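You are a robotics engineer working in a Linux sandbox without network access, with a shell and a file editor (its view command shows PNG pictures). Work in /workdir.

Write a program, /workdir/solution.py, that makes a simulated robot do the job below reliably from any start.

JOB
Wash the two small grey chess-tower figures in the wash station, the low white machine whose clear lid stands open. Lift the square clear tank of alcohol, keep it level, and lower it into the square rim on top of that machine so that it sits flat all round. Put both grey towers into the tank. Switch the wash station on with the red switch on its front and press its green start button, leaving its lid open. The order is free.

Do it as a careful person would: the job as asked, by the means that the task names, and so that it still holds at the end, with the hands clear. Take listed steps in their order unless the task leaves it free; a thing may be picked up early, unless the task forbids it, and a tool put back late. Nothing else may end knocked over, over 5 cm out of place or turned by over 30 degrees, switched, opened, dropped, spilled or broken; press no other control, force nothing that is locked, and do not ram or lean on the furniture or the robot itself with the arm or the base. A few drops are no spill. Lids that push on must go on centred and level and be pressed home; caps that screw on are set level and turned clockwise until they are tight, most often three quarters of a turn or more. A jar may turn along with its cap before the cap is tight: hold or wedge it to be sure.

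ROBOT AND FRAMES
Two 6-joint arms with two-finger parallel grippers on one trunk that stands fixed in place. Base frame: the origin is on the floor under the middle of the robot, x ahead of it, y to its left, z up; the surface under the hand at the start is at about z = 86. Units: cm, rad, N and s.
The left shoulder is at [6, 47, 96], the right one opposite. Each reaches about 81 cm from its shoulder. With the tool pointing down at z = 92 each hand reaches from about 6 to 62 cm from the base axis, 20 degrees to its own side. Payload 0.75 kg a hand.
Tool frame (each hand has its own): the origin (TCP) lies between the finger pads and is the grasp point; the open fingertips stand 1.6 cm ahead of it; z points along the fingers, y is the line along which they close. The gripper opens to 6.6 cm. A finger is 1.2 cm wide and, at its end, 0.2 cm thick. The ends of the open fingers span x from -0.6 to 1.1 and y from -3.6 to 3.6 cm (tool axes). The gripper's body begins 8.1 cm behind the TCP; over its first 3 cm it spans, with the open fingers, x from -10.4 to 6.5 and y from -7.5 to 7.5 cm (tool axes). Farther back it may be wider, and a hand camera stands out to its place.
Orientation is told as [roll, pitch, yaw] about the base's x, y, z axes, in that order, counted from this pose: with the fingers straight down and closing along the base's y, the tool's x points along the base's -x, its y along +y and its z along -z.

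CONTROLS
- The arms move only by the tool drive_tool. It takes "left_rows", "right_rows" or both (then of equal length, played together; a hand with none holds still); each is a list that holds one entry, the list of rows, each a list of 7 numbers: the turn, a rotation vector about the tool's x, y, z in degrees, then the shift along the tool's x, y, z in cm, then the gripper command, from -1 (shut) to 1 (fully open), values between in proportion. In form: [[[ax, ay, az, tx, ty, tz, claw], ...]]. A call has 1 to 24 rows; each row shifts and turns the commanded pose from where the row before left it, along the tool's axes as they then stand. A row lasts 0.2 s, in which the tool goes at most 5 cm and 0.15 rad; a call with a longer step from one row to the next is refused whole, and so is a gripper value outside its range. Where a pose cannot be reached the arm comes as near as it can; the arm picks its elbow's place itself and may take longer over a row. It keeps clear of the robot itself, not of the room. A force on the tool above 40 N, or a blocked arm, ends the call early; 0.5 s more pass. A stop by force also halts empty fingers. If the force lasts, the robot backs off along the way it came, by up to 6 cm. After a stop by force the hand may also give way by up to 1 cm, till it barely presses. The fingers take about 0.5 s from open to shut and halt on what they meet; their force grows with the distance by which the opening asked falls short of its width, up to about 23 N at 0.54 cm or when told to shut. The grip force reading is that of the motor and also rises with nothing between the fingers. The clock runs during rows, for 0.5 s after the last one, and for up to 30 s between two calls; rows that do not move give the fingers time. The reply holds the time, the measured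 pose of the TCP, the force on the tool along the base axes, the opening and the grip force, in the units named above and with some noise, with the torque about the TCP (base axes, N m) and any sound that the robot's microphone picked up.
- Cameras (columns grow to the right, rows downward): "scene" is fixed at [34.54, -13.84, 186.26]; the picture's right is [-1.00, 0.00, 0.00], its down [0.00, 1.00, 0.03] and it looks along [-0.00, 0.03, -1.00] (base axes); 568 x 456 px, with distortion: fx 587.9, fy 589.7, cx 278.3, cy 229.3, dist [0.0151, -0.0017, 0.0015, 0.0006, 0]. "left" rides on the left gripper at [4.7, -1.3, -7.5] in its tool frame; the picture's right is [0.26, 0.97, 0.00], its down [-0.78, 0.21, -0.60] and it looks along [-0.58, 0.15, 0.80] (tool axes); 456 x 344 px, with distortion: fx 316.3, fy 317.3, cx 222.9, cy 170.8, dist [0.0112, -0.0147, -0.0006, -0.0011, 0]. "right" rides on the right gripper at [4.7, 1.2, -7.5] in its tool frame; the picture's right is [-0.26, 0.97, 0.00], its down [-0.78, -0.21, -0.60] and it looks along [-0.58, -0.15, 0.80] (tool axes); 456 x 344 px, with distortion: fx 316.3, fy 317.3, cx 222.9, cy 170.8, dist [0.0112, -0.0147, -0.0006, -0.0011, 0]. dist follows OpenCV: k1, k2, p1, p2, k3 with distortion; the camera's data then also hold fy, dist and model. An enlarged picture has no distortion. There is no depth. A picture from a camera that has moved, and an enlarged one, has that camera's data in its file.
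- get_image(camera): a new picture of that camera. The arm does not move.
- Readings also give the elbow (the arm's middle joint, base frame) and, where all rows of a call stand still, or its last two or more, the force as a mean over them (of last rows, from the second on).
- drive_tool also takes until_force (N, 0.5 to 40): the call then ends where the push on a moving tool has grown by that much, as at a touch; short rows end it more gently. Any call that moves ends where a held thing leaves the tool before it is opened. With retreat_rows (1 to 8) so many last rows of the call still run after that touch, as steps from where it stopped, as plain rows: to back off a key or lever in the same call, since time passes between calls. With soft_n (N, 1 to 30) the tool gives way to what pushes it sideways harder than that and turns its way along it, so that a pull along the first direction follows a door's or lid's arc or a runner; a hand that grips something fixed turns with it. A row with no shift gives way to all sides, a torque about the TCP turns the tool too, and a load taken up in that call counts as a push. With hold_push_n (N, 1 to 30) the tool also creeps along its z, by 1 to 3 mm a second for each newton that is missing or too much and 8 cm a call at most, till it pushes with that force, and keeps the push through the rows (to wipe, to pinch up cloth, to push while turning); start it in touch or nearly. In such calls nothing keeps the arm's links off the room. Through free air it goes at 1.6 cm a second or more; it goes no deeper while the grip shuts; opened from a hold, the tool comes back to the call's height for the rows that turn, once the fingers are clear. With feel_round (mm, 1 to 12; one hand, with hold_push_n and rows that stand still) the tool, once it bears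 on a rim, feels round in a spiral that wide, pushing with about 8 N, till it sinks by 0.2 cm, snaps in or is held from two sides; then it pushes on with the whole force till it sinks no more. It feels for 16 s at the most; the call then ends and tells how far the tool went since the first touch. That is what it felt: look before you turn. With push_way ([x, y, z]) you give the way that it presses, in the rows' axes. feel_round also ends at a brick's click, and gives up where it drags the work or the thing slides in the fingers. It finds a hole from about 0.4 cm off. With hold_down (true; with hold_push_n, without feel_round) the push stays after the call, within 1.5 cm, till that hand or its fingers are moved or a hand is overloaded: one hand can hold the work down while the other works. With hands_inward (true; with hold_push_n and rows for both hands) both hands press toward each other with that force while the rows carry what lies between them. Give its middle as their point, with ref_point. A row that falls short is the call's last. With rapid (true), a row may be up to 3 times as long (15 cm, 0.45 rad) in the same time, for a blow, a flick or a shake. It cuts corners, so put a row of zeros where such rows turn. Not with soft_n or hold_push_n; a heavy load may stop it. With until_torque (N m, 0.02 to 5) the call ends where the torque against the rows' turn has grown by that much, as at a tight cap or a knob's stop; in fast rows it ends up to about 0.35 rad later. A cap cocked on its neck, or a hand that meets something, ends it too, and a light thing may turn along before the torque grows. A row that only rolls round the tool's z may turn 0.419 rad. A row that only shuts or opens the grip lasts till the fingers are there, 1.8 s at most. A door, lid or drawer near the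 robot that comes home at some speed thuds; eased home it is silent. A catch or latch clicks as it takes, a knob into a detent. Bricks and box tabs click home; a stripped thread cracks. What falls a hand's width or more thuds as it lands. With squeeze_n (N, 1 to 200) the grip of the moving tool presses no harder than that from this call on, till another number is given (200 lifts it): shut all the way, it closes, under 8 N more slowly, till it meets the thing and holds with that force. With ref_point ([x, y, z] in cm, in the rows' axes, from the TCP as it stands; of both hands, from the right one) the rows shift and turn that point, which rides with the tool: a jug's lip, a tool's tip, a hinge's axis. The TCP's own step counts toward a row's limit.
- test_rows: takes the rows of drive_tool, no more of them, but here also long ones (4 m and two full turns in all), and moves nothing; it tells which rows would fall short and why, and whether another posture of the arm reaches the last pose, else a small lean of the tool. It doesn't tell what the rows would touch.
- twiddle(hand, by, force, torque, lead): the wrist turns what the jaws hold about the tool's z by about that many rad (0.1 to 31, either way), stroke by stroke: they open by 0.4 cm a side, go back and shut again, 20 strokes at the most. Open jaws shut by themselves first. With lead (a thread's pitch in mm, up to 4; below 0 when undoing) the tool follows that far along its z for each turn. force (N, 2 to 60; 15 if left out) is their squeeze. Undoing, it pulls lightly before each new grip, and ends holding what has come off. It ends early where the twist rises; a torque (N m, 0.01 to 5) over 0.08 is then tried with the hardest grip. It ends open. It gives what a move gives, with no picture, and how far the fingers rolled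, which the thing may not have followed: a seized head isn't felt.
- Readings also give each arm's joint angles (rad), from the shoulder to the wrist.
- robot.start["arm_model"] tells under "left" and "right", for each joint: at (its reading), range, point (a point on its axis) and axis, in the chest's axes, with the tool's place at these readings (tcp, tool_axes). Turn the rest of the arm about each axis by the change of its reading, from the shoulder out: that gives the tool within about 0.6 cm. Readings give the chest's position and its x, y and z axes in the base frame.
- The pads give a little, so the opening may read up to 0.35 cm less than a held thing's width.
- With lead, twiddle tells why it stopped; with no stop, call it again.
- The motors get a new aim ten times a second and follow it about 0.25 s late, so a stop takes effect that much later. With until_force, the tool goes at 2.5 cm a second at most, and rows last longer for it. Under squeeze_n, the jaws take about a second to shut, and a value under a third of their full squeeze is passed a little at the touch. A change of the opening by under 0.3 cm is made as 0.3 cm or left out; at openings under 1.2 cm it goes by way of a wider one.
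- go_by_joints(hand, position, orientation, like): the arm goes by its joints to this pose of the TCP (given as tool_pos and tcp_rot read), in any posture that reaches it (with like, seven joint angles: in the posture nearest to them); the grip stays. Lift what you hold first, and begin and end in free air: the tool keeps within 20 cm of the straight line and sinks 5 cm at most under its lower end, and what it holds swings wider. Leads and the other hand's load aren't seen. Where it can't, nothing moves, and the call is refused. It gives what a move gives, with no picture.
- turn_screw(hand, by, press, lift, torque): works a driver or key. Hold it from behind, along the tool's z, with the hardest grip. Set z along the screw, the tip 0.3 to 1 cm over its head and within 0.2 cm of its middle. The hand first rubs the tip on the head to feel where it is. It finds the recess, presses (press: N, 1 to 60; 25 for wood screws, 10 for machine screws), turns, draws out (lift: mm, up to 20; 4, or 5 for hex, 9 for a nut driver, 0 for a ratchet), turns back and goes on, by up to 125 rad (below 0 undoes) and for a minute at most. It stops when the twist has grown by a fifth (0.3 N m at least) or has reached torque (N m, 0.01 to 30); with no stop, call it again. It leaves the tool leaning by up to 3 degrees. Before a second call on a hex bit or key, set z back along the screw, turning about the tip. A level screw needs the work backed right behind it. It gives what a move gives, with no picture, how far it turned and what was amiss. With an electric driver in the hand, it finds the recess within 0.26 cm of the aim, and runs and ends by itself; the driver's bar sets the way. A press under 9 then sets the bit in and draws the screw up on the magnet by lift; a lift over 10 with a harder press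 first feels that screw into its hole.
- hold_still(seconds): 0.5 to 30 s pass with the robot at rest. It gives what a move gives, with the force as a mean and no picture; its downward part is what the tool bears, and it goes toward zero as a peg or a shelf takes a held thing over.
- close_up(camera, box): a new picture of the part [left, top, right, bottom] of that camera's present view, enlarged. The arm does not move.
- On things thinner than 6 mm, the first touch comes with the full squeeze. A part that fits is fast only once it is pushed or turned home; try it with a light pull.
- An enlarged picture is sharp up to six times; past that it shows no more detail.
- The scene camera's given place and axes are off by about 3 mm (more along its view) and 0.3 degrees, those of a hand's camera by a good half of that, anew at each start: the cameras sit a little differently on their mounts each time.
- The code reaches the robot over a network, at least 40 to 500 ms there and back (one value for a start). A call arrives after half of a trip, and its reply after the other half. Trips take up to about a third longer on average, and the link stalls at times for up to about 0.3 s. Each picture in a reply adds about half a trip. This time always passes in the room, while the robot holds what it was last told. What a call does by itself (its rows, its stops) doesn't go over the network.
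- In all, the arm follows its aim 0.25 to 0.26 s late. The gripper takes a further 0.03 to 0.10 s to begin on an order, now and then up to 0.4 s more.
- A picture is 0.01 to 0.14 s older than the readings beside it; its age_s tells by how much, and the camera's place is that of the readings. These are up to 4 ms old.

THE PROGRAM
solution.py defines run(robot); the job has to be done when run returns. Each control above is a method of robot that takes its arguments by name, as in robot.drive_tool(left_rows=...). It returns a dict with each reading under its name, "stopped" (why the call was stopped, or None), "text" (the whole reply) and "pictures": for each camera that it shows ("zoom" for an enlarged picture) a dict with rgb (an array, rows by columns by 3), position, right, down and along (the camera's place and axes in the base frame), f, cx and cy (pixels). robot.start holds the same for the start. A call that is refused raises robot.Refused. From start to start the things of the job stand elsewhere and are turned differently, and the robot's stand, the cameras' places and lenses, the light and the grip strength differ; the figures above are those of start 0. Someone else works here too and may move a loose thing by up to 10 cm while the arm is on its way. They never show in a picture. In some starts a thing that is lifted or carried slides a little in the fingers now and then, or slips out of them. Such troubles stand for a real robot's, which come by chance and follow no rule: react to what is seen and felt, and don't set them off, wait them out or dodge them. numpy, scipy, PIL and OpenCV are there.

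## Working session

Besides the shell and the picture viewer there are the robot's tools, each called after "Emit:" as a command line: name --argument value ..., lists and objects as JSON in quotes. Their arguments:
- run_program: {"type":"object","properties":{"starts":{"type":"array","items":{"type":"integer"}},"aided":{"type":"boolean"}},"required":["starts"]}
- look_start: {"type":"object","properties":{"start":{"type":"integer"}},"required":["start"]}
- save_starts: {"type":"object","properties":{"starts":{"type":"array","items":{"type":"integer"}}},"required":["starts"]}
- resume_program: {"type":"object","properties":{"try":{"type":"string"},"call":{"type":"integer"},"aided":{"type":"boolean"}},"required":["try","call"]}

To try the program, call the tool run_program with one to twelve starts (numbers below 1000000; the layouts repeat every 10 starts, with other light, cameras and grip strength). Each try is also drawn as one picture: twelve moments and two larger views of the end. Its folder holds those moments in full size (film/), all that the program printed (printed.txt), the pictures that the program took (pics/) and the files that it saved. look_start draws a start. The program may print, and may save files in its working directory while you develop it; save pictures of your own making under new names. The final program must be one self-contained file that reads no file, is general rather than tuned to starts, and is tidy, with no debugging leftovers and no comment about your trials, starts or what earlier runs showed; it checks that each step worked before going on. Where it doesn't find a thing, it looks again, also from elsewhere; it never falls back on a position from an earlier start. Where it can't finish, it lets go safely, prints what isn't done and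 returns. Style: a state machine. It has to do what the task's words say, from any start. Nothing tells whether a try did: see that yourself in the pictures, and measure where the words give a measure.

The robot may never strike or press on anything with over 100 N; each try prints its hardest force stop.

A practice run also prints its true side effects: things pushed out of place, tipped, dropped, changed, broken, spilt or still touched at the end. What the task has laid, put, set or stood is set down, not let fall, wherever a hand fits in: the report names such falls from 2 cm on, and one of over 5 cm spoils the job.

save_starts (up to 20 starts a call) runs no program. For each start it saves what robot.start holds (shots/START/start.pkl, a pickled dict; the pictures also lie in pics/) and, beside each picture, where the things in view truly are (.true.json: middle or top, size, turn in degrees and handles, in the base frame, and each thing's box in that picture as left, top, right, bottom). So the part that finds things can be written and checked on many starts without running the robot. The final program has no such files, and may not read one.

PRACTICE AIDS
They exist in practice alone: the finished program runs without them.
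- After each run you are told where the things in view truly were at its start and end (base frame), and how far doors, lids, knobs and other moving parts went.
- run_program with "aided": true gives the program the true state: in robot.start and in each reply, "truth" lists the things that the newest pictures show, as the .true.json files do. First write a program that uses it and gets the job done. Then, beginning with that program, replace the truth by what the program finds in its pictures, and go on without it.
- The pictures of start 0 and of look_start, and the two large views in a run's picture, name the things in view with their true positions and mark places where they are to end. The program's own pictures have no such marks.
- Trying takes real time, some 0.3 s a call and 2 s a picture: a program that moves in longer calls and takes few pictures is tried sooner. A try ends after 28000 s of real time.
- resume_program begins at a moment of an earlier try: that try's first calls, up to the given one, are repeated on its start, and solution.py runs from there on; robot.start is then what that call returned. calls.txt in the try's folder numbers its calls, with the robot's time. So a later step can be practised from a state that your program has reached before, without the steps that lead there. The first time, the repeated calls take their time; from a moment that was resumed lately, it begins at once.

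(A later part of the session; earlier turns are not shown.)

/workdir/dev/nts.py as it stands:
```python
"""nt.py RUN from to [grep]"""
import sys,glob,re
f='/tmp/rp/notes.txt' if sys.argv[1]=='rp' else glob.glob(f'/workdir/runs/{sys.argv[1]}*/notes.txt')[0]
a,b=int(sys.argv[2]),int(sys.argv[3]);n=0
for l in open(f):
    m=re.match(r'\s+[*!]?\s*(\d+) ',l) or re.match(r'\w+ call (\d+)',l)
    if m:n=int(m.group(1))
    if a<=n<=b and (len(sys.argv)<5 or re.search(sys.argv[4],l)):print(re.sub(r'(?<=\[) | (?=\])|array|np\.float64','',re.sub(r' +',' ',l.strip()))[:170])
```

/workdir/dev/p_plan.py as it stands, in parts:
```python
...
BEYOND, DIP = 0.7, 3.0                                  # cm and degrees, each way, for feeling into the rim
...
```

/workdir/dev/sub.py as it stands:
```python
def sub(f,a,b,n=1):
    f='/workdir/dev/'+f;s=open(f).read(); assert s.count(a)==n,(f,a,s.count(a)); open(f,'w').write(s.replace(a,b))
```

```bash
cd /workdir/dev; sed -n 271,521p p_job.py; cat x_dbg.py build.py
```

```text
            arm.reach(pose, 0.25, step=0.7)
        held = self.holds_tower()
        self.lost += not held
        self.pick = None
        self.let_go(arm, opening, max(height, 6) * Z)
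        return held

    def let_go(self, arm, opening, way_out):
        arm.set_fingers(opening)
        arm.load = NOTHING
        arm.push(way_out)

    def relay_tower(self):
        """The left hand stands the tower where the right one can take it."""
        self.failures[self.part] += self.relayed
        self.relayed = True
        self.set_tower_down(plan_relay(self.pick, self.right, self.station, self.front), 4, ROUND_TOWER)
        return self.survey_towers

    def dunk_tower(self):
        dunk = plan_dunk(self.pick, self.tank)
        self.hover_over_tank(dunk.shifted(10 * Z))
        if not self.set_tower_down(dunk, 10, OFF_TOWER):
            raise Trouble("the tower left the fingers early")
        self.dunked, self.relayed = self.dunked + 1, False
        return self.survey_towers

    # -------- the tank

    def survey_tank(self):
        if self.tank is self.seat:
            return self.regrip_tank
        self.find(self.find_tank, "the tank is")
        self.home = self.tank
        self.left.travel(self.station_look(self.left))
        return self.grip_tank

    def grip_tank(self):
        self.grip, self.seat = plan_wall_grip(self.right, self.tank, self.station)
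        self.right.opening = FULL_GAP
        self.hover_over_tank(self.tank @ self.grip @ TANK_HOVER)
        self.pinch_wall(self.tank)
        return self.lift_tank

    def regrip_tank(self):
        """Takes the tank again where it stands askew on the rim."""
        self.park(self.right)
        self.left.travel(self.station_look(self.left))
        tank = self.watch_tank(self.seat, spread_of(0.6, 0.6, 3, 2))
        self.right.travel(tank @ self.grip @ TANK_HOVER)
        self.right.reach(tank @ self.grip @ TANK_HOVER, 0.3)
        self.pinch_wall(tank)
        self.lift_off_rim()
        return self.seat_tank

    def pinch_wall(self, tank):
        arm = self.right
        arm.opening = ROUND_WALL
        if not arm.reach(tank @ self.grip):
            raise Trouble("the fingers do not get round the tank's wall")
        arm.set_fingers(0)
        if not 0.12 < arm.gap < 0.45:
            self.let_go(arm, ROUND_WALL, -8 * arm.pose.R[:, 2])
            raise Trouble("the tank's wall is not between the fingers")
        held = arm.pose.inv() @ tank
        self.droop = Pose(R=about(X, DROOP * np.sign(held.p[1])))
        self.set_hold(self.droop @ held)
        self.rest_gap = arm.gap
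        self.room.things.update(tank=[], washing=[])

    def set_hold(self, hold):
        self.hold, self.right.load = hold, hold(TANK.corners())

    def carried(self):
        return self.right.pose @ self.hold

    def move_tank(self, pose, within, tries, step):
        self.right.reach(pose @ self.hold.inv(), within, tries, step=step, degrees=1.0)

    def raise_tank(self, place, height, tries=1, step=0.3):
        self.move_tank(place.shifted(height * Z), 0.5, tries, step)
        if not 0.12 < self.right.gap < self.rest_gap + 0.17:
            raise Trouble("the tank slid in the fingers")

    def lift_tank(self):
        top = BODY_HEIGHT + CARRY_HEIGHT
        self.raise_tank(self.home, 4)
        self.raise_tank(self.home, (4 + top) / 2, 1, 0.6)
        self.raise_tank(self.home, top, 3, 0.6)
        return self.carry_tank

    def carry(self, end):
        """Where the arm stops on its own strain, it sinks a little, and goes on lower."""
        arm = self.right
        for sunk in (0, 1.0, 1.6):
            way = plan_carry(self.room, self.carried(), end.shifted(-sunk * Z)) @ self.hold.inv()
            way = way.nudged(-arm.drift.at(arm.posture(way)))
            arrived = arm.drive(list(way[1:].nudged(arm.aim.minus(way[0]))))
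            if arm.gap < 0.12:
                raise Trouble("the tank left the fingers")
            if arrived:
                return
        raise Trouble("the tank did not get to its place")

    def beyond_seat(self, height):
        """The tank a little beyond the seat, with the corner that is nearest to the arm dipped."""
        axes = self.station.R
        return self.seat.nudged(np.r_[axes @ (BEYOND, BEYOND, height), axes @ np.radians([DIP, -DIP, 0])])

    def carry_tank(self):
        self.carry(self.beyond_seat(ARRIVAL_HEIGHT).shifted(self.station.R @ (-1, -1, 0)))
        return self.seat_tank

    def watch_tank(self, guess, spread):
        """The tank's pose over the rim, as the left hand's camera sees it."""
        for widen in (1, 2):
            view = self.left.look(self.station(grid((-9.5, 9.5), (-9.5, 9.5), (0, guess.p[2] - self.station.p[2] + 9))))
            seen = sight_tank_over_rim(view, self.station, guess, widen * spread, self.right)
            if seen:
                return seen
        raise Trouble("the tank is not seen over the rim")

    def measure_hold(self, spread):
        """A tilt toward the camera hardly shows, so that part of the sighting is mostly left out."""
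        seen = self.watch_tank(self.carried(), spread)
        across = unit(np.cross(Z, seen.p - self.left.pose.p))
        unsure = across * (across @ seen.minus(self.carried())[3:])
        self.set_hold(self.right.pose.inv() @ seen.nudged(np.r_[0, 0, 0, -0.75 * unsure], seen(5 * Z)))

    def seated(self):
        off = self.seat.inv() @ self.watch_tank(self.seat, spread_of(0.4, 0.5, 2, 1.5))
        return np.abs(off.p[:2]).max() < 0.55 and off.p[2] < 0.3 and off.tilt < 2.8

    def seat_tank(self):
        """Dips one corner into the rim, draws it into the rim's corner, and lets the tank down."""
        for _ in range(3):
            self.measure_hold(spread_of(0.5, 1.0, 2, 2))
            self.move_tank(self.beyond_seat(2.7), 0.3, 3, 0.4)
            self.measure_hold(spread_of(0.3, 0.3, 1, 1))
            self.move_tank(self.beyond_seat(2.7), 0.25, 2, 0.3)
            self.move_tank(self.beyond_seat(0.8), 0.3, 1, 0.2)
            self.right.push(self.station.R @ (-1, -1, 0) * (BEYOND + 0.6), 0.15)
            self.rest_tank(self.seat)
            if self.seated():
                return self.release_tank
            self.lift_off_rim()
        raise Trouble("the tank does not go into the rim")

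    def lift_off_rim(self):
        self.raise_tank(self.beyond_seat(0).shifted(self.station.R @ (-1, -1, 0)), 3.2, 3)

    def rest_tank(self, place):
        """Lowers the command to where the hand stands when the place bears the tank."""
        arm = self.right
        rest = (place @ self.hold.inv() @ self.droop).nudged(-arm.drift.at(arm.q))
        arm.push(rest.minus(arm.aim) * [0, 0, 1, 1, 1, 1], 0.25, 1.0)

    def let_tank_go(self, place):
        self.hold = None
        self.let_go(self.right, ROUND_WALL, -8 * self.right.pose.R[:, 2])
        self.place_tank(place)

    def put_tank_back(self):
        if self.right.gap > 0.12:
            if np.linalg.norm((self.carried().p - self.home.p)[:2]) > 3:
                self.move_tank(self.carried().shifted(max(self.seat.p[2] + 3.5 - self.carried().p[2], 0) * Z), 0.5, 2, 0.4)
                self.carry(self.home.shifted((BODY_HEIGHT + CARRY_HEIGHT) * Z))
            self.move_tank(self.home.shifted(2 * Z), 0.4, 2, 0.5)
            self.rest_tank(self.home.shifted(0.7 * Z))
        self.let_tank_go(self.home)

    def release_tank(self):
        self.let_tank_go(self.seat)
        self.park(self.right)
        if not self.seated():
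            raise Trouble("the tank sits on the rim's edge")
        self.park()
        return self.succeed()

    # -------- the controls

    def sight_panel(self, spread):
        view = self.right.look()
        fit = fit_panel(view, self.station, spread, self.right.pose.p)
        if fit.share < 0.55 or fit.visible.sum() < 35:
            raise Trouble("the front panel is not made out")
        return view, fit

    def read_panel(self):
        """How far the switch is slid, and what the display says."""
        self.right.opening = FULL_GAP
        self.right.travel(self.right.looking(self.station((-32, 0, 10)), self.station((-PANEL_FRONT, 0, -2.9)), (210, 68)))
        view, fit = self.sight_panel(spread_of(1.0, 1.0, 3, 3))
        self.right.learn(self.station, fit)
        return switch_slid(view, fit.pose), message(view, fit.pose)

    def face(self, place):
        """Brings the TCP near this place of the station, and returns the station's pose as seen from there."""
        hover = self.station @ Pose(place, AT_PANEL) @ PANEL_HOVER
        self.right.travel(hover)
        self.right.reach(hover, 0.4)
        return self.sight_panel(spread_of(0.35, 0.35, 0.8, 0.8))[1].pose

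    def switch_on(self):
        """Slides the switch with the inner face of an open finger."""
        arm = self.right
        self.park(self.left)
        slid, text = self.read_panel()
        if not text:
            place = SWITCH_OFF + (-1.1, 2.35 - FULL_GAP / 2, 0.9)
            panel = self.face(place)
            stroke = [panel @ Pose(place - y * Y, AT_PANEL) for y in np.linspace(0, 3.6 + 0.3 * self.failures[self.part], 7)]
            if not (arm.reach(stroke[0]) and arm.reach(stroke[2])):
                raise Trouble("the finger does not get beside the switch")
            for pose in stroke[3:] + stroke[4:5]:
                arm.reach(pose, 0.1, 1, step=0.2)
            arm.back_off(7)
            slid, text = self.read_panel()
        if not text or (slid or 0) < SWITCH_TRAVEL - 0.5:
            raise Trouble("the switch is not at ON")
        return self.succeed()

    def press_start(self):
        """Presses the button with the shut fingertips until it clicks."""
        arm = self.right
        place = BUTTON_FACE + (-2.6, 0, 0.85)
        arm.opening = FULL_GAP
        panel = self.face(place)
        start = panel @ Pose(place, AT_PANEL)
        arm.set_fingers(0)
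        if not arm.reach(start):
            raise Trouble("the fingers do not get before the button")
        clicked = False
        for _ in range(12):
            moving = arm.push(0.4 * panel.R[:, 0], 0.15)
            clicked = "click" in arm.heard
            if clicked or not moving or panel.inv()(arm.pose.p)[0] > place[0] + 2.6:
                break
        arm.reach(start, 0.5, 1)
        arm.back_off(7)
        _, text = self.read_panel()
        if text == "NO TANK" and SEATING in self.done:
            self.done.remove(SEATING)
            raise Trouble("the station does not feel the tank")
        if not clicked and text in ("", "READY"):
            raise Trouble("the button gave no answer")
        return self.succeed()


def run(robot):
    Job(robot).run()


# ================================================================ development wrapper
import pickle, sys, io, traceback, time
np.set_printoptions(precision=2, suppress=True, linewidth=200)
LOG, OUT, BRIEF, FITS = [], [], [], []
def note(*a):
    OUT.append(' '.join(str(x) for x in a) + '\n')
def print(*a):
    note('>>>', *a); BRIEF.append(' '.join(str(x) for x in a)[:160] + '\n')
class Spy:
    def __init__(s, robot):
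        s.robot = robot; s.start = robot.start; s.Refused = robot.Refused; s.tag = ''; s.last = robot.start; s.known = {}; s.n = 0; s.pics = 0
        s.truth = {}; s.see(robot.start)
    def see(s, r):
        for t in r.get('truth', []):
            s.truth[t['name']] = t
            if not any(w in t['name'] for w in ('wash', 'tower')): continue
            now = (t.get('centre'), t.get('tilt'), t.get('yaw') if 'tank' in t['name'] or t['name'] == 'wash station' else 0, t.get('now'))
            if s.known.get(t['name']) != now and (t['name'] in s.known or 'station ' not in t['name']): note('     *', s.n, t['name'], now)
            s.known[t['name']] = now
    def __getattr__(s, name):
        def call(**kw):
            r = getattr(s.robot, name)(**kw); s.n += 1
            if 'left_tool_pos' in r: s.last = {k: v for k, v in r.items() if k not in ('pictures', 'truth')}
            LOG.append(dict(tag=s.tag, call=name, kw=kw, r=r, last=s.last, n=s.n))
            ex = [l for l in r['text'].split('\n') if l and not l.startswith(('t:', 'left_', 'right_', 'chest', 'right joints', 'left joints', 'stops so far'))]
            if name == 'drive_tool' and (ex or r['stopped']):
                note('   !', s.n, s.tag, r['t'], r['stopped'], ex)
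                if r['stopped'] or 'click' not in str(ex): BRIEF.append(f"! {s.n} {s.tag} {r['stopped']} {ex}"[:170] + '\n')
            if r.get('pictures'): s.pics += 1; s.see(r)
            return r
        return call
SPY = None
def overlay(fit, txt):
    view = fit.sights[0].view
    im = np.uint8(np.clip(view.rgb[:, :, ::-1] * np.where(view.free, 1.15, .7)[..., None], 0, 255)).copy()
    px = np.vstack([view.project(g.frame(fit.pose)(g.found.points)) for g in fit.sights])
    for u, h, v in zip(px, fit.hit, fit.visible):
        if v: cv2.circle(im, tuple(np.int32(u * 16).tolist()), 16, (0, 200, 0) if h else (0, 0, 255), -1, cv2.LINE_AA, 4)
    cv2.putText(im, txt, (3, im.shape[0] - 6), 0, .5, (0, 255, 255), 1)
    FITS.append((SPY.n, txt, cv2.imencode('.jpg', im, [1, 88])[1]))
def watch_fit(name):
    f = globals()[name]
    def g(view, guess, *a, **k):
        fit = f(view, guess, *a, **k); d = fit.pose.minus(guess)
        if name != 'fit_tower' or guess.tilt < 45 or fit.share > .55:
            note('   ', SPY.n, name, '%.2f/%d' % (fit.share, fit.visible.sum()), 'at', fit.pose.p, 'moved', d[:3], np.degrees(d[3:]).round(1))
            overlay(fit, '%d %s %.2f/%d' % (SPY.n, name[4:], fit.share, fit.visible.sum()))
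        return fit
    globals()[name] = g
for name in 'fit_station refit_station fit_tank fit_tower fit_tank_over_rim fit_panel'.split(): watch_fit(name)
def watch(owner, name, after):
    f = getattr(owner, name) if owner else globals()[name]
    def g(*a, **k):
        r = f(*a, **k); after(r, *a, **k); return r
    g.__name__ = name
    if owner: setattr(owner, name, g)
    else: globals()[name] = g
def arm_note(what):
    def after(r, a, *args, **k):
        e = a.reading.minus(a.aim); L = SPY.last
        extra = 'miss %s' % args[0].minus(a.pose)[:3] if what == 'reach' else ''
        note('   ', SPY.n, a.side[0], what, r if r is not None else '', 'at', a.pose.p, extra, 'lag', e[:3].round(1), 'F', L[a.side + '_contact_force'], 'gap', a.gap, 'slack %.0f' % a.chain.slack(a.reading), 'clear %.1f' % a.clearance(a.q))
    return after
for name in ('reach', 'travel', 'set_fingers'): watch(Arm, name, arm_note(name))
_push = Arm.push
def push(a, *args, **k):
    r = _push(a, *args, **k)
    if sys._getframe(1).f_code.co_name != 'reach': arm_note('push')(r, a)
    return r
Arm.push = push
watch(Arm, 'learn', lambda r, a, *_: note('    drift', a.side, a.drift.at(a.q)[:3], np.degrees(a.drift.at(a.q)[3:]).round(1)))
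watch(Pick, '__init__', lambda r, p, *_: note('    pick', p.arm.side, 'mark %.1f' % p.mark, 'lean', p.lean, 'bank', p.bank, 'heading %.0f' % wrapped(p.pose.yaw - 180, 360)))
watch(None, 'towers_in_tank', lambda r, v, k: note('    in tank', [k.inv()(p)[:2] for p in r]))
watch(None, 'spot_towers', lambda r, *_, **k: note('    spots', [p[:2] for p in r]))
watch(None, 'find_machines', lambda r, v, s, f: note('    front', f, 'machines', [(s.inv()(m.pose.p)[:2], m.high[2]) for m in r]))
watch(None, 'plan_wall_grip', lambda r, *_: note('    grip', r[0].p, r[0].R[:, 2], 'seat yaw', r[1].yaw))
watch(None, 'changed_area', lambda r, *_: note('    changed', r))
watch(None, 'switch_slid', lambda r, *_: note('    slid', r))
watch(None, 'message', lambda r, *_: note('    text', r))
watch(Job, 'watch_tank', lambda r, j, *_: note('    tank over seat', j.station.inv()(r.p), np.degrees(r.minus(j.seat)[3:]).round(1), 'middle', r(5 * Z) - j.station.p))
def extra(r, j, g, s):
    j.overhead(round_about(j.station(6 * Z), 14))
    LOG[-2]['meta'] = dict(station=(j.station.p, j.station.R), guess=(g.p, g.R), spread=s, seen=(r.p, r.R), seat=(j.seat.p, j.seat.R), left=(j.left.pose.p, j.left.pose.R), right=(j.right.pose.p, j.right.pose.R))
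watch(Job, 'watch_tank', extra)
def staged(name):
    f = getattr(Job, name)
    def g(self, *a):
        SPY.tag = name; note(name, 'call', SPY.n, 't', SPY.last.get('t')); return f(self, *a)
    g.__name__ = name; setattr(Job, name, g)
for name in STATES: staged(name)
def run(robot):
    global SPY
    SPY = Spy(robot); t0 = time.process_time()
    try: main(SPY)
    except Exception: print(traceback.format_exc()[-160:]); note(traceback.format_exc())
    finally:
        if type(robot).__name__ != 'R': pickle.dump(dict(LOG=LOG, start=SPY.start), open('log.pkl', 'wb'))
        pickle.dump(FITS, open('fits.pkl', 'wb')); open('notes.txt', 'w').write(''.join(OUT))
        sys.stdout.write(''.join(BRIEF[:12]) + f"t {SPY.last.get('t')} calls {SPY.n} pics {SPY.pics} cpu {time.process_time()-t0:.0f}\n")
def main(robot): Job(robot).run()
"""build.py [clean] [extra files]: writes ../solution.py"""
import sys,re
parts='head geom edge station arm room scene tank panel plan job'.split()
s=''.join(open(f'/workdir/dev/p_{p}.py').read() for p in parts)
if 'clean' not in sys.argv:
    job=open('/workdir/dev/p_job.py').read()
    states=[m for m in 'recover finish orient survey_towers fetch_tower relay_tower dunk_tower survey_tank grip_tank lift_tank carry_tank seat_tank release_tank regrip_tank switch_on press_start calibrate_arms'.split() if f'def {m}(' in job]
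    s+=f'\nSTATES={states}\n'+open('/workdir/dev/x_dbg.py').read()+''.join(open(f).read() for f in sys.argv[1:] if f.endswith('.py'))
open('/workdir/solution.py','w').write(s);compile(s,'solution','exec');print(len(s.split('\n')),'lines')
```

```bash
cd /workdir/dev; python build.py; mkdir -p old/ctx7; cp p_*.py x_dbg.py old/ctx7/
```

```text
1804 lines
```

Emit:
run_program --starts '[6,0,1]' --aided true

```text
start 6: the program ran to its end; ended at 292 s after 167 calls; force stops 1, the hardest at 40 N; side effects: none; picture: runs/017_start6/film.png
truly, at the start (base frame, cm): wash tank middle [52.0, -34.0, 91.0], turned 180.0 degrees; wash station tank seat top [56.0, -13.0, 92.0], turned -90.0 degrees; sticky tower figure middle [42.4, 5.2, 88.6], turned 39.0 degrees; washed tower figure middle [56.3, 3.9, 88.6], turned 32.0 degrees; wash station power switch middle [44.4, -4.6, 89.1], slid to 0.0 (shut 0.0, open 1.4); wash station start button middle [44.8, -20.9, 89.1], slid to -0.0 (shut 0.0, open 0.3); resin printer power switch middle [44.1, -47.1, 89.1], slid to 0.0 (shut 0.0, open 1.4); uv chamber lid middle [54.9, 25.0, 101.7], turned to -0.0 degrees (shut 0.0, open 92.0); resin printer lid middle [55.9, -55.5, 108.3], turned to -0.0 degrees (shut 0.0, open 92.0); model car body middle [41.0, 70.0, 88.0], turned -90.0 degrees; wash station middle [56.0, -13.0, 89.6], turned -90.0 degrees; uv chamber middle [55.0, 25.0, 96.0], turned -90.0 degrees; model car body middle [52.0, 70.0, 88.0], turned -90.0 degrees
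truly, at the end (base frame, cm): wash tank middle [55.8, -13.2, 97.0], turned -90.0 degrees; sticky tower figure middle [55.9, -10.4, 97.2], turned 35.0 degrees; washed tower figure middle [55.5, -15.2, 97.2], turned -19.0 degrees; wash station power switch middle [44.4, -6.0, 89.1], slid to 1.4 (shut 0.0, open 1.4); wash station start button middle [44.8, -20.9, 89.1], slid to -0.0 (shut 0.0, open 0.3); resin printer power switch middle [44.1, -47.1, 89.1], slid to 0.0 (shut 0.0, open 1.4); uv chamber lid middle [54.9, 25.0, 101.7], turned to -0.0 degrees (shut 0.0, open 92.0); resin printer lid middle [55.9, -55.5, 108.3], turned to -0.0 degrees (shut 0.0, open 92.0); uv chamber middle [55.0, 25.0, 96.0], turned -90.0 degrees
truly, parts that move: wash station power switch slides from 0 (shut) to 14 (open) mm: 0 at the start, 0 to 14 on the way, 14 at the end; wash station start button slides from 0 (shut) to 3 (open) mm: -0 at the start, -0 to 3 on the way, -0 at the end; resin printer power switch slides from 0 (shut) to 14 (open) mm: 0 at the start, 0 to 0 on the way, 0 at the end; uv chamber lid turns from 0 (shut) to 92 (open) degrees: -0 at the start, -0 to -0 on the way, -0 at the end; resin printer lid turns from 0 (shut) to 92 (open) degrees: -0 at the start, -0 to -0 on the way, -0 at the end; wash station lid turns from 0 (shut) to 92 (open) degrees: 92 at the start, 92 to 92 on the way, 92 at the end; uv chamber start button slides from 0 (shut) to 3 (open) mm: -0 at the start, -0 to -0 on the way, -0 at the end; resin bench middle chest top drawer slides from 0 (shut) to 400 (open) mm: 0 at the start, 0 to 0 on the way, 0 at the end
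! 125 seat_tank stopped in row 13 (right hand): the force on the tool passed its limit at 40 N (the readings are from after the stop); the commanded pose is now the measu
The job is done.
t 291.8 calls 167 pics 51 cpu 49

start 0: the program ran to its end; ended at 335 s after 160 calls; force stops 0; side effects: none; picture: runs/017_start0/film.png
truly, at the start (base frame, cm): wash tank middle [47.0, -29.0, 91.0], turned 180.0 degrees; wash station tank seat top [51.0, -8.0, 92.0], turned -90.0 degrees; sticky tower figure middle [32.7, 16.0, 88.6], turned 27.0 degrees; washed tower figure middle [37.3, 6.9, 88.6], turned -24.0 degrees; wash station power switch middle [39.4, 0.4, 89.1], slid to 0.0 (shut 0.0, open 1.4); wash station start button middle [39.8, -15.9, 89.1], slid to -0.0 (shut 0.0, open 0.3); uv chamber start button middle [39.1, 21.6, 89.1], slid to -0.0 (shut 0.0, open 0.3); uv chamber lid middle [49.9, 30.0, 101.7], turned to -0.0 degrees (shut 0.0, open 92.0); resin printer power switch middle [39.1, -42.1, 89.1], slid to 0.0 (shut 0.0, open 1.4); wash station middle [51.0, -8.0, 89.6], turned -90.0 degrees; resin printer lid middle [50.9, -50.5, 108.3], turned to -0.0 degrees (shut 0.0, open 92.0); uv chamber middle [50.0, 30.0, 96.0], turned -90.0 degrees; uv chamber power switch middle [38.7, 38.9, 89.1], slid to 0.0 (shut 0.0, open 1.4); wash station lid middle [68.8, -8.0, 102.9], turned to 92.0 degrees (shut 0.0, open 92.0)
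truly, at the end (base frame, cm): wash tank middle [50.9, -8.2, 97.0], turned -90.0 degrees; sticky tower figure middle [50.2, -11.0, 97.2], turned 48.0 degrees; washed tower figure middle [50.4, -6.4, 97.2], turned 21.0 degrees; wash station power switch middle [39.4, -1.0, 89.1], slid to 1.4 (shut 0.0, open 1.4); wash station start button middle [39.8, -15.9, 89.1], slid to -0.0 (shut 0.0, open 0.3); resin printer power switch middle [39.1, -42.1, 89.1], slid to 0.0 (shut 0.0, open 1.4); uv chamber lid middle [49.9, 30.0, 101.7], turned to -0.0 degrees (shut 0.0, open 92.0); uv chamber start button middle [39.1, 21.6, 89.1], slid to -0.0 (shut 0.0, open 0.3); resin printer lid middle [50.9, -50.5, 108.3], turned to -0.0 degrees (shut 0.0, open 92.0); uv chamber middle [50.0, 30.0, 96.0], turned -90.0 degrees; resin printer middle [51.0, -55.0, 101.0], turned -90.0 degrees
truly, parts that move: wash station power switch slides from 0 (shut) to 14 (open) mm: 0 at the start, 0 to 14 on the way, 14 at the end; wash station start button slides from 0 (shut) to 3 (open) mm: -0 at the start, -0 to 3 on the way, -0 at the end; uv chamber start button slides from 0 (shut) to 3 (open) mm: -0 at the start, -0 to -0 on the way, -0 at the end; uv chamber lid turns from 0 (shut) to 92 (open) degrees: -0 at the start, -0 to -0 on the way, -0 at the end; resin printer power switch slides from 0 (shut) to 14 (open) mm: 0 at the start, 0 to 0 on the way, 0 at the end; resin printer lid turns from 0 (shut) to 92 (open) degrees: -0 at the start, -0 to -0 on the way, -0 at the end; uv chamber power switch slides from 0 (shut) to 14 (open) mm: 0 at the start, 0 to 0 on the way, 0 at the end; wash station lid turns from 0 (shut) to 92 (open) degrees: 92 at the start, 92 to 92 on the way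, 92 at the end
fetch_tower: the tower is not where it was
The job is done.
t 334.6 calls 160 pics 56 cpu 60

start 1: the program ran to its end; ended at 304 s after 139 calls; force stops 1, the hardest at 40 N; side effects: none; picture: runs/017_start1/film.png
truly, at the start (base frame, cm): wash tank middle [47.0, -29.0, 91.0], turned 180.0 degrees; wash station tank seat top [51.0, -8.0, 92.0], turned -90.0 degrees; sticky tower figure middle [34.6, 5.7, 88.6], turned 50.0 degrees; washed tower figure middle [48.7, 15.4, 88.6], turned 1.0 degrees; wash station power switch middle [39.4, 0.4, 89.1], slid to 0.0 (shut 0.0, open 1.4); wash station start button middle [39.8, -15.9, 89.1], slid to -0.0 (shut 0.0, open 0.3); uv chamber power switch middle [38.7, 38.9, 89.1], slid to 0.0 (shut 0.0, open 1.4); uv chamber lid middle [49.9, 30.0, 101.7], turned to -0.0 degrees (shut 0.0, open 92.0); wash station middle [51.0, -8.0, 89.6], turned -90.0 degrees; resin printer power switch middle [39.1, -42.1, 89.1], slid to 0.0 (shut 0.0, open 1.4); uv chamber middle [50.0, 30.0, 96.0], turned -90.0 degrees; resin printer lid middle [50.9, -50.5, 108.3], turned to -0.0 degrees (shut 0.0, open 92.0); model car body middle [36.0, 75.0, 88.0], turned -90.0 degrees; wash station lid middle [68.8, -8.0, 102.9], turned to 92.0 degrees (shut 0.0, open 92.0); model car body middle [47.0, 75.0, 88.0], turned -90.0 degrees
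truly, at the end (base frame, cm): wash tank middle [50.8, -8.2, 97.0], turned -90.0 degrees; sticky tower figure middle [50.9, -5.8, 97.2], turned 80.0 degrees; washed tower figure middle [50.9, -10.8, 97.2], turned -159.0 degrees; wash station power switch middle [39.4, -1.0, 89.1], slid to 1.4 (shut 0.0, open 1.4); wash station start button middle [39.8, -15.9, 89.1], slid to -0.0 (shut 0.0, open 0.3); resin printer power switch middle [39.1, -42.1, 89.1], slid to 0.0 (shut 0.0, open 1.4); uv chamber lid middle [49.9, 30.0, 101.7], turned to -0.0 degrees (shut 0.0, open 92.0); resin printer lid middle [50.9, -50.5, 108.3], turned to -0.0 degrees (shut 0.0, open 92.0); uv chamber middle [50.0, 30.0, 96.0], turned -90.0 degrees; resin printer middle [51.0, -55.0, 101.0], turned -90.0 degrees
truly, parts that move: wash station power switch slides from 0 (shut) to 14 (open) mm: 0 at the start, 0 to 14 on the way, 14 at the end; wash station start button slides from 0 (shut) to 3 (open) mm: -0 at the start, -0 to 3 on the way, -0 at the end; uv chamber power switch slides from 0 (shut) to 14 (open) mm: 0 at the start, 0 to 0 on the way, 0 at the end; uv chamber lid turns from 0 (shut) to 92 (open) degrees: -0 at the start, -0 to -0 on the way, -0 at the end; resin printer power switch slides from 0 (shut) to 14 (open) mm: 0 at the start, 0 to 0 on the way, 0 at the end; resin printer lid turns from 0 (shut) to 92 (open) degrees: -0 at the start, -0 to -0 on the way, -0 at the end; wash station lid turns from 0 (shut) to 92 (open) degrees: 92 at the start, 92 to 92 on the way, 92 at the end; uv chamber start button slides from 0 (shut) to 3 (open) mm: -0 at the start, -0 to -0 on the way, -0 at the end
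! 98 seat_tank stopped in row 13 (right hand): the force on the tool passed its limit at 40 N (the readings are from after the stop); the commanded pose is now the measur
The job is done.
t 304.1 calls 139 pics 45 cpu 45
```

```bash
cd /workdir/dev; python nts.py 017_start6 108 145 | cut -c1-260; echo ------; python nts.py 017_start1 84 112 | cut -c1-260
```

```text
110 r reach True at [52.37 -27.74 92.52] miss [-0.01 0.01 -0.02] lag [-0.3 -0. -0.4] F [-13.1, -6.7, 1.4] gap 2.8 slack 18 clear 1.0
111 r set_fingers at [52.42 -27.77 92.47] lag [-0.2 -0.1 -0.5] F [-15.0, -7.8, 0.8] gap 0.28 slack 18 clear -0.1
lift_tank call 111 t 201.2
112 r reach True at [52.12 -27.74 95.66] miss [0.31 -0.03 0.81] lag [-0.7 0.1 -1.4] F [-14.4, -9.7, -14.5] gap 0.4 slack 15 clear 2.9
113 r reach False at [52.72 -27.67 98.82] miss [-0.3 -0.09 1.4] lag [-0.4 0.3 -2.8] F [-0.6, -2.0, -21.3] gap 0.4 slack 13 clear 4.0
114 r reach True at [52.69 -27.75 103.45] miss [-0.26 -0.02 0.52] lag [-0.1 0.3 -3.4] F [3.3, 1.9, -22.4] gap 0.4 slack 11 clear 4.8
carry_tank call 114 t 209.4
seat_tank call 116 t 218.1
* 117 wash tank ([55.3, -14.1, 102.1], 4, -90.0, None)
* 117 sticky tower figure ([55.2, -11.2, 102.5], 4, 0, None)
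* 117 washed tower figure ([55.0, -16.0, 102.3], 4, 0, None)
117 refit_station 0.93/99 at [56.28 -13.07 92.12] moved [-0.01 -0.04 0.11] [-0.1 -0.1 0.]
117 fit_tank_over_rim 0.70/119 at [55.82 -13.77 97.36] moved [-0.19 0.24 0.08] [1.9 1. -0.6]
tank over seat [-0.48 -0.73 5.36] [3.6 -2.5 -0.1] middle [-0.7 -1.05 10.34]
* 118 wash tank ([55.3, -14.0, 102.2], 4, -90.0, None)
* 118 washed tower figure ([55.1, -15.9, 102.3], 4, 0, None)
119 r reach True at [50.37 -12.76 100.63] miss [0.09 0.02 0.13] lag [-0.2 -0.3 -2.7] F [-21.9, -14.4, -14.2] gap 0.4 slack 9 clear 0.7
* 120 wash tank ([56.3, -12.5, 99.3], 4, -90.0, None)
* 120 sticky tower figure ([56.2, -9.7, 99.7], 4, 0, None)
* 120 washed tower figure ([56.0, -14.5, 99.5], 4, 0, None)
120 refit_station 0.92/75 at [56.3 -13.07 92.11] moved [0.01 -0.04 0.11] [-0.1 -0.1 0.]
120 fit_tank_over_rim 0.80/119 at [56.84 -12.33 94.32] moved [-0.05 0.03 -0.24] [1.4 2.2 0.5]
tank over seat [0.55 0.7 2.32] [4.3 -0.7 0.5] middle [0.5 0.33 7.31]
* 121 wash tank ([56.4, -12.5, 99.4], 4, -90.0, None)
* 121 washed tower figure ([56.1, -14.5, 99.5], 4, 0, None)
123 r reach True at [50.41 -12.42 100.41] miss [-0.12 -0.17 0.49] lag [0. 0.1 -3.5] F [23.4, 11.9, -6.5] gap 0.4 slack 9 clear 0.4
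124 r reach True at [50.25 -12.61 99.56] miss [0.04 0.03 -0.56] lag [0. 0.1 -2.9] F [24.0, 13.0, -2.8] gap 0.4 slack 10 clear -0.6
! 125 seat_tank 230.5 stopped in row 13 (right hand): the force on the tool passed its limit at 40 N (the readings are from after the stop); the commanded pose is now the
126 r push False at [49.45 -13.6 98.92] lag [0. 0. 0.] F [-4.0, -0.7, -4.3] gap 0.4 slack 11 clear -0.5
127 r push True at [49.92 -13.46 98.76] lag [0.4 0.2 0.3] F [-9.5, 0.4, -4.4] gap 0.28 slack 8 clear -1.2
* 128 wash tank ([55.7, -13.3, 97.2], 1, -90.0, None)
* 128 sticky tower figure ([55.6, -10.5, 97.5], 1, 0, None)
* 128 washed tower figure ([55.5, -15.2, 97.4], 1, 0, None)
128 refit_station 0.94/72 at [56.31 -13.1 92.11] moved [0.02 -0.06 0.1] [-0. -0.2 -0.]
128 fit_tank_over_rim 0.97/65 at [56.13 -13.22 92.17] moved [-0.16 -0.18 0.17] [1. -0.5 0.1]
tank over seat [-0.16 -0.18 0.17] [1. -0.5 0.1] middle [-0.21 -0.27 5.17]
release_tank call 129 t 234.5
130 r set_fingers at [49.59 -13.65 98.63] lag [0.1 0.1 0.2] F [-8.8, -4.1, 0.2] gap 2.77 slack 8 clear -1.4
131 r push True at [49.57 -17.88 104.32] lag [0.2 -0. -0.9] F [-1.0, -0.2, -9.4] gap 2.77 slack 7 clear 5.5
132 r push True at [49.82 -20.83 109.95] lag [0.2 0. -0.5] F [-7.5, -2.1, -9.9] gap 2.77 slack 5 clear 5.5
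133 r travel at [20.04 -36.02 112.17] lag [0. 0. 0.2] F [8.6, 3.8, 7.8] gap 6.58 slack 22 clear 6.0
* 134 wash tank ([55.8, -13.2, 97.0], 0, -90.0, None)
* 134 sticky tower figure ([55.9, -10.4, 97.2], 0, 0, None)
* 134 washed tower figure ([55.5, -15.2, 97.2], 0, 0, None)
134 refit_station 0.94/72 at [56.34 -13.09 92.11] moved [0.05 -0.05 0.11] [-0.1 -0.1 0.]
134 fit_tank_over_rim 0.98/84 at [56.14 -13.2 91.99] moved [-0.15 -0.17 -0.01] [0.2 -0.2 0.]
tank over seat [-0.15 -0.17 -0.01] [0.2 -0.2 0.] middle [-0.17 -0.18 4.99]
136 l travel at [19.79 36.04 112.24] lag [-0.2 -0. 0.3] F [5.8, -7.5, 8.0] gap 6.6 slack 22 clear 6.1
switch_on call 136 t 249.3
137 r travel at [33.01 -13.49 99.51] lag [0. -0.2 0.1] F [-5.6, -12.6, -1.3] gap 6.58 slack 22 clear 6.4
138 fit_panel 1.00/155 at [56.02 -13.14 91.86] moved [-0.27 -0.1 -0.14] [1.4 -0.8 -0.2]
drift right [1.15 0.79 0.63] [-5.6 -2.9 6.2]
slid -0.049999999999988276
text
139 r travel at [38.55 -5.73 94.72] lag [0.2 -0.1 0.] F [-7.7, -17.4, -2.2] gap 6.58 slack 14 clear 5.4
139 r reach True at [38.55 -5.73 94.72] miss [-0.23 0.11 0.01] lag [0.2 -0.1 0.] F [-7.7, -17.4, -2.2] gap 6.58 slack 14 clear 5.4
140 fit_panel 0.95/82 at [56.48 -13.06 92.09] moved [0.19 -0.02 0.08] [0.3 -0.8 -0.4]
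142 r reach True at [43.89 -5.42 89.95] miss [-0.04 -0.12 0.] lag [0.1 -0. -0.] F [-9.3, -13.3, 2.5] gap 6.58 slack 12 clear -0.5
144 r reach True at [43.9 -6.8 90.07] miss [-0.05 0.07 -0.13] lag [0.1 -0. -0.7] F [10.0, 15.7, -5.8] gap 6.58 slack 13 clear -0.5
145 r reach True at [43.92 -7.32 89.92] miss [-0.08 -0.01 0.02] lag [0.2 -0. -0.7] F [10.7, 18.1, -4.0] gap 6.58 slack 14 clear -0.4
------
84 r set_fingers at [47. -23.89 92.56] lag [-0.2 0. -0.3] F [-12.7, -7.3, -0.9] gap 0.29 slack 19 clear -0.1
lift_tank call 84 t 195.4
85 r reach False at [46.47 -24.01 95.4] miss [0.53 0.13 1.16] lag [-0.7 -0.1 -1.6] F [-13.0, -13.1, -12.8] gap 0.38 slack 16 clear 2.6
86 r reach True at [47.34 -23.66 99.23] miss [-0.34 -0.23 1.08] lag [-0.4 0.2 -2.7] F [1.4, 1.9, -21.4] gap 0.38 slack 14 clear 4.1
87 r reach True at [47.2 -23.81 104.15] miss [-0.2 -0.08 -0.1] lag [-0.2 0.2 -2.5] F [1.9, 1.5, -20.5] gap 0.38 slack 12 clear 6.0
carry_tank call 87 t 204.9
seat_tank call 89 t 214.2
* 90 wash tank ([50.2, -9.4, 101.6], 4, -90.0, None)
* 90 sticky tower figure ([50.3, -7.0, 102.0], 4, 0, None)
* 90 washed tower figure ([50.3, -11.9, 101.8], 4, 0, None)
90 refit_station 1.00/95 at [50.84 -9.04 92.05] moved [0.04 0.02 0.04] [0. -0. 0.]
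90 fit_tank_over_rim 0.59/119 at [50.08 -10.02 96.94] moved [-0.2 0.05 0.22] [2.7 1.6 -0.8]
tank over seat [-0.72 -0.95 4.94] [4.4 -1.3 -0.3] middle [-0.83 -1.33 9.92]
* 91 wash tank ([50.3, -9.4, 101.7], 4, -90.0, None)
* 91 sticky tower figure ([50.4, -7.0, 102.0], 4, 0, None)
92 r reach True at [44.94 -8.49 100.53] miss [-0.11 -0. 0.17] lag [-0.3 -0.4 -2.4] F [-17.3, -14.5, -14.5] gap 0.38 slack 10 clear 0.7
* 93 wash tank ([51.6, -7.6, 99.2], 4, -90.0, None)
* 93 sticky tower figure ([51.6, -5.2, 99.6], 4, 0, None)
* 93 washed tower figure ([51.6, -10.1, 99.3], 4, 0, None)
93 refit_station 1.00/75 at [50.86 -9.04 92.04] moved [0.07 0.03 0.04] [0. 0. 0.1]
93 fit_tank_over_rim 0.81/118 at [51.52 -8.43 94.34] moved [-0.04 -0. -0.16] [0.1 1.1 -0.]
tank over seat [0.73 0.63 2.34] [2.7 -1.6 -0.3] middle [0.59 0.4 7.33]
* 94 wash tank ([51.6, -7.6, 99.3], 4, -90.0, None)
* 94 washed tower figure ([51.6, -10.1, 99.4], 4, 0, None)
96 r reach True at [44.82 -8.46 99.74] miss [-0.05 -0.04 1.05] lag [-0.1 -0.1 -3.9] F [23.7, 19.8, -9.1] gap 0.38 slack 10 clear -0.2
97 r reach True at [44.77 -8.49 99.45] miss [0. -0.02 -0.56] lag [-0.1 -0.1 -3.3] F [23.4, 18.2, -7.2] gap 0.38 slack 11 clear -0.5
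! 98 seat_tank 229.9 stopped in row 13 (right hand): the force on the tool passed its limit at 40 N (the readings are from after the stop); the commanded pose is now the 
99 r push False at [43.87 -9.37 99.04] lag [0. 0. -0.] F [1.4, 1.8, 0.3] gap 0.38 slack 12 clear -0.3
100 r push True at [44.34 -9.06 98.72] lag [0.5 0.4 0.2] F [-4.7, 0.5, -6.2] gap 0.29 slack 9 clear -1.1
* 101 wash tank ([50.8, -8.2, 97.1], 1, -90.0, None)
* 101 sticky tower figure ([50.9, -5.9, 97.3], 1, 0, None)
* 101 washed tower figure ([50.9, -10.8, 97.3], 1, 0, None)
101 refit_station 0.99/71 at [50.85 -9.07 92.04] moved [0.06 -0.01 0.04] [0.1 -0. 0.]
101 fit_tank_over_rim 0.95/63 at [50.55 -9.23 92.11] moved [-0.25 -0.17 0.1] [0.4 0. 0.5]
tank over seat [-0.25 -0.17 0.1] [0.4 0. 0.5] middle [-0.24 -0.2 5.1]
release_tank call 102 t 234.6
103 r set_fingers at [44.36 -9.05 98.71] lag [0.5 0.4 0.2] F [3.9, 3.8, 1.8] gap 2.77 slack 9 clear -1.2
104 r push True at [43.76 -13.44 104.72] lag [-0. 0. -0.7] F [0.2, 0.6, -8.2] gap 2.77 slack 8 clear 6.0
105 r push True at [43.83 -16.25 110.08] lag [-0.1 0.1 -0.5] F [0.2, 0.6, -7.5] gap 2.77 slack 7 clear 6.0
106 r travel at [19.82 -35.98 112.26] lag [-0.2 0. 0.3] F [6.1, 2.2, 7.6] gap 6.58 slack 22 clear 6.1
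* 107 wash tank ([50.8, -8.2, 97.0], 0, -90.0, None)
* 107 sticky tower figure ([50.9, -5.8, 97.2], 0, 0, None)
* 107 washed tower figure ([50.9, -10.8, 97.2], 0, 0, None)
107 refit_station 1.00/71 at [50.86 -9.07 92.07] moved [0.06 -0. 0.07] [-0.1 0. 0.]
107 fit_tank_over_rim 0.96/85 at [50.61 -9.24 92.05] moved [-0.19 -0.17 0.05] [0.1 -0.4 0.3]
tank over seat [-0.19 -0.17 0.05] [0.1 -0.4 0.3] middle [-0.22 -0.18 5.05]
109 l travel at [20.01 36.02 112.09] lag [-0. 0. 0.2] F [7.0, -7.0, 7.0] gap 6.55 slack 22 clear 6.3
switch_on call 109 t 251.6
110 r travel at [27.31 -9.54 99.19] lag [-0. -0.1 -0.1] F [-2.2, -12.0, -1.2] gap 6.58 slack 19 clear 6.3
111 fit_panel 1.00/142 at [50.97 -9.06 92.33] moved [0.17 0. 0.33] [-0. -2. 0.3]
drift right [0.38 -1.36 0.43] [-1.9 0.1 -0.1]
slid -0.049999999999988276
text
112 r travel at [32.88 -2. 94.48] lag [0.1 -0.3 -0.2] F [-5.3, -16.6, -2.4] gap 6.58 slack 11 clear 5.4
112 r reach True at [32.88 -2. 94.48] miss [-0.1 0.26 0.24] lag [0.1 -0.3 -0.2] F [-5.3, -16.6, -2.4] gap 6.58 slack 11 clear 5.4
```

```bash
cd /workdir/dev; grep -n -B14 -A10 "not where it was" ../runs/017_start0/notes.txt | cut -c1-220; grep -n -B10 -A6 "not where it was" ../runs/016_start3/notes.txt | cut -c1-220
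```

```text
77-     * 53 washed tower figure ([49.0, -28.3, 91.2], 0, 0, None)
78-    53 fit_station 0.91/216 at [51.21 -8.09 91.99] moved [ 0.  0. -0.] [-0.  0.  0.]
79-    54 fit_tank 0.85/96 at [ 47.09 -28.74  85.99] moved [-0.52  0.33 -0.01] [0.  0.  0.1]
80-    in tank [array([2.25, 0.75])]
81-    spots [array([33.33, 16.49]), array([ 58.6 , -31.13]), array([ 63.68, -14.65])]
82-    55 fit_tower 0.89/70 at [33.12 16.06 86.  ] moved [-0.21 -0.43 -0.  ] [0. 0. 0.]
83-    56 fit_tower 0.29/70 at [ 58.57 -30.87  86.  ] moved [-0.03  0.26  0.  ] [-0.  0.  0.]
84-fetch_tower call 56 t 115.4
85-    pick right mark -132.2 lean 18.0 bank 0.0 heading 70
86-    pick left mark -0.1 lean 10.0 bank 0.0 heading -30
87-    57 l travel  at [30.73 17.5  95.5 ]  lag [-0.1  0.1 -0.1] F [-7.4, 12.1, -1.0] gap 6.61 slack 20 clear 2.9
88-    57 l reach True at [30.73 17.5  95.5 ] miss [ 0.11 -0.12  0.12] lag [-0.1  0.1 -0.1] F [-7.4, 12.1, -1.0] gap 6.61 slack 20 clear 2.9
89-     * 58 sticky tower figure ([36.5, 7.6, 88.6], 0, 0, None)
90-    58 fit_tower 0.00/70 at [33.1  16.05 86.  ] moved [-0.02 -0.01 -0.  ] [ 0. -0. -0.]
91:>>> fetch_tower: the tower is not where it was
92-recover call 58 t 128.6
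93-    59 l travel  at [ 19.84  36.13 112.27]  lag [-0.2  0.1  0.3] F [4.7, -7.0, 7.6] gap 6.61 slack 22 clear 6.1
94-survey_towers call 59 t 132.8
95-    60 fit_station 0.90/216 at [51.21 -8.1  91.99] moved [ 0. -0. -0.] [-0.  0.  0.]
96-    61 fit_tank 0.89/96 at [ 47.09 -28.75  85.99] moved [-0.52  0.33 -0.01] [0.  0.  0.1]
97-    in tank [array([2.25, 0.5 ])]
98-    spots [array([36.78,  7.47]), array([ 58.6 , -31.13]), array([ 63.68, -14.66])]
99-    62 fit_tower 0.99/70 at [36.83  7.63 86.  ] moved [0.04 0.16 0.  ] [0. 0. 0.]
100-    63 fit_tower 0.29/70 at [ 58.59 -30.87  86.  ] moved [-0.01  0.26  0.  ] [0. 0. 0.]
101-fetch_tower call 63 t 132.8
27-    in tank []
28-    spots [array([41.75, 12.  ]), array([29.73,  4.53]), array([57.69, -9.54])]
29-    16 fit_tower 0.91/70 at [41.73 11.5  86.  ] moved [-0.01 -0.5  -0.  ] [ 0.  0. -0.]
30-    17 fit_tower 0.90/70 at [29.97  4.18 86.  ] moved [ 0.24 -0.34  0.  ] [-0.  0. -0.]
31-fetch_tower call 17 t 23.2
32-    pick right mark -1.5 lean 18.0 bank 0.0 heading 10
33-    18 r travel  at [26.66  3.47 94.48]  lag [-0.  -0.1 -0.7] F [-6.0, -21.3, -2.6] gap 6.59 slack 5 clear 2.6
34-    19 r reach True at [26.71  3.67 94.97] miss [-0.01 -0.06  0.24] lag [-0.  -0.1 -0.9] F [1.2, 3.9, -3.2] gap 6.59 slack 5 clear 3.0
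35-     * 20 sticky tower figure ([29.8, -4.9, 88.6], 0, 0, None)
36-    20 fit_tower 0.07/70 at [29.13  4.99 85.8 ] moved [-0.83  0.81 -0.2 ] [-0. -0.  0.]
37:>>> fetch_tower: the tower is not where it was
38-recover call 20 t 33.3
39-    21 r travel  at [ 19.96 -35.98 112.15]  lag [-0.   0.   0.2] F [4.6, 5.7, 7.3] gap 6.59 slack 22 clear 6.1
40-survey_towers call 21 t 39.7
41-    22 fit_station 0.82/192 at [45.71 -3.51 92.  ] moved [-0. -0. -0.] [-0. -0. -0.]
42-    23 fit_tank 1.00/96 at [ 41.79 -24.5   86.  ] moved [ 0.64  1.01 -0.  ] [ 0.   0.  -0.6]
43-    in tank []
```

```bash
cd /workdir/dev; python - <<'E'
from sub import sub
sub('p_job.py','(BEYOND + 0.6), 0.15)','(BEYOND + 0.35), 0.15)')
E
python build.py
```

```text
1804 lines
```

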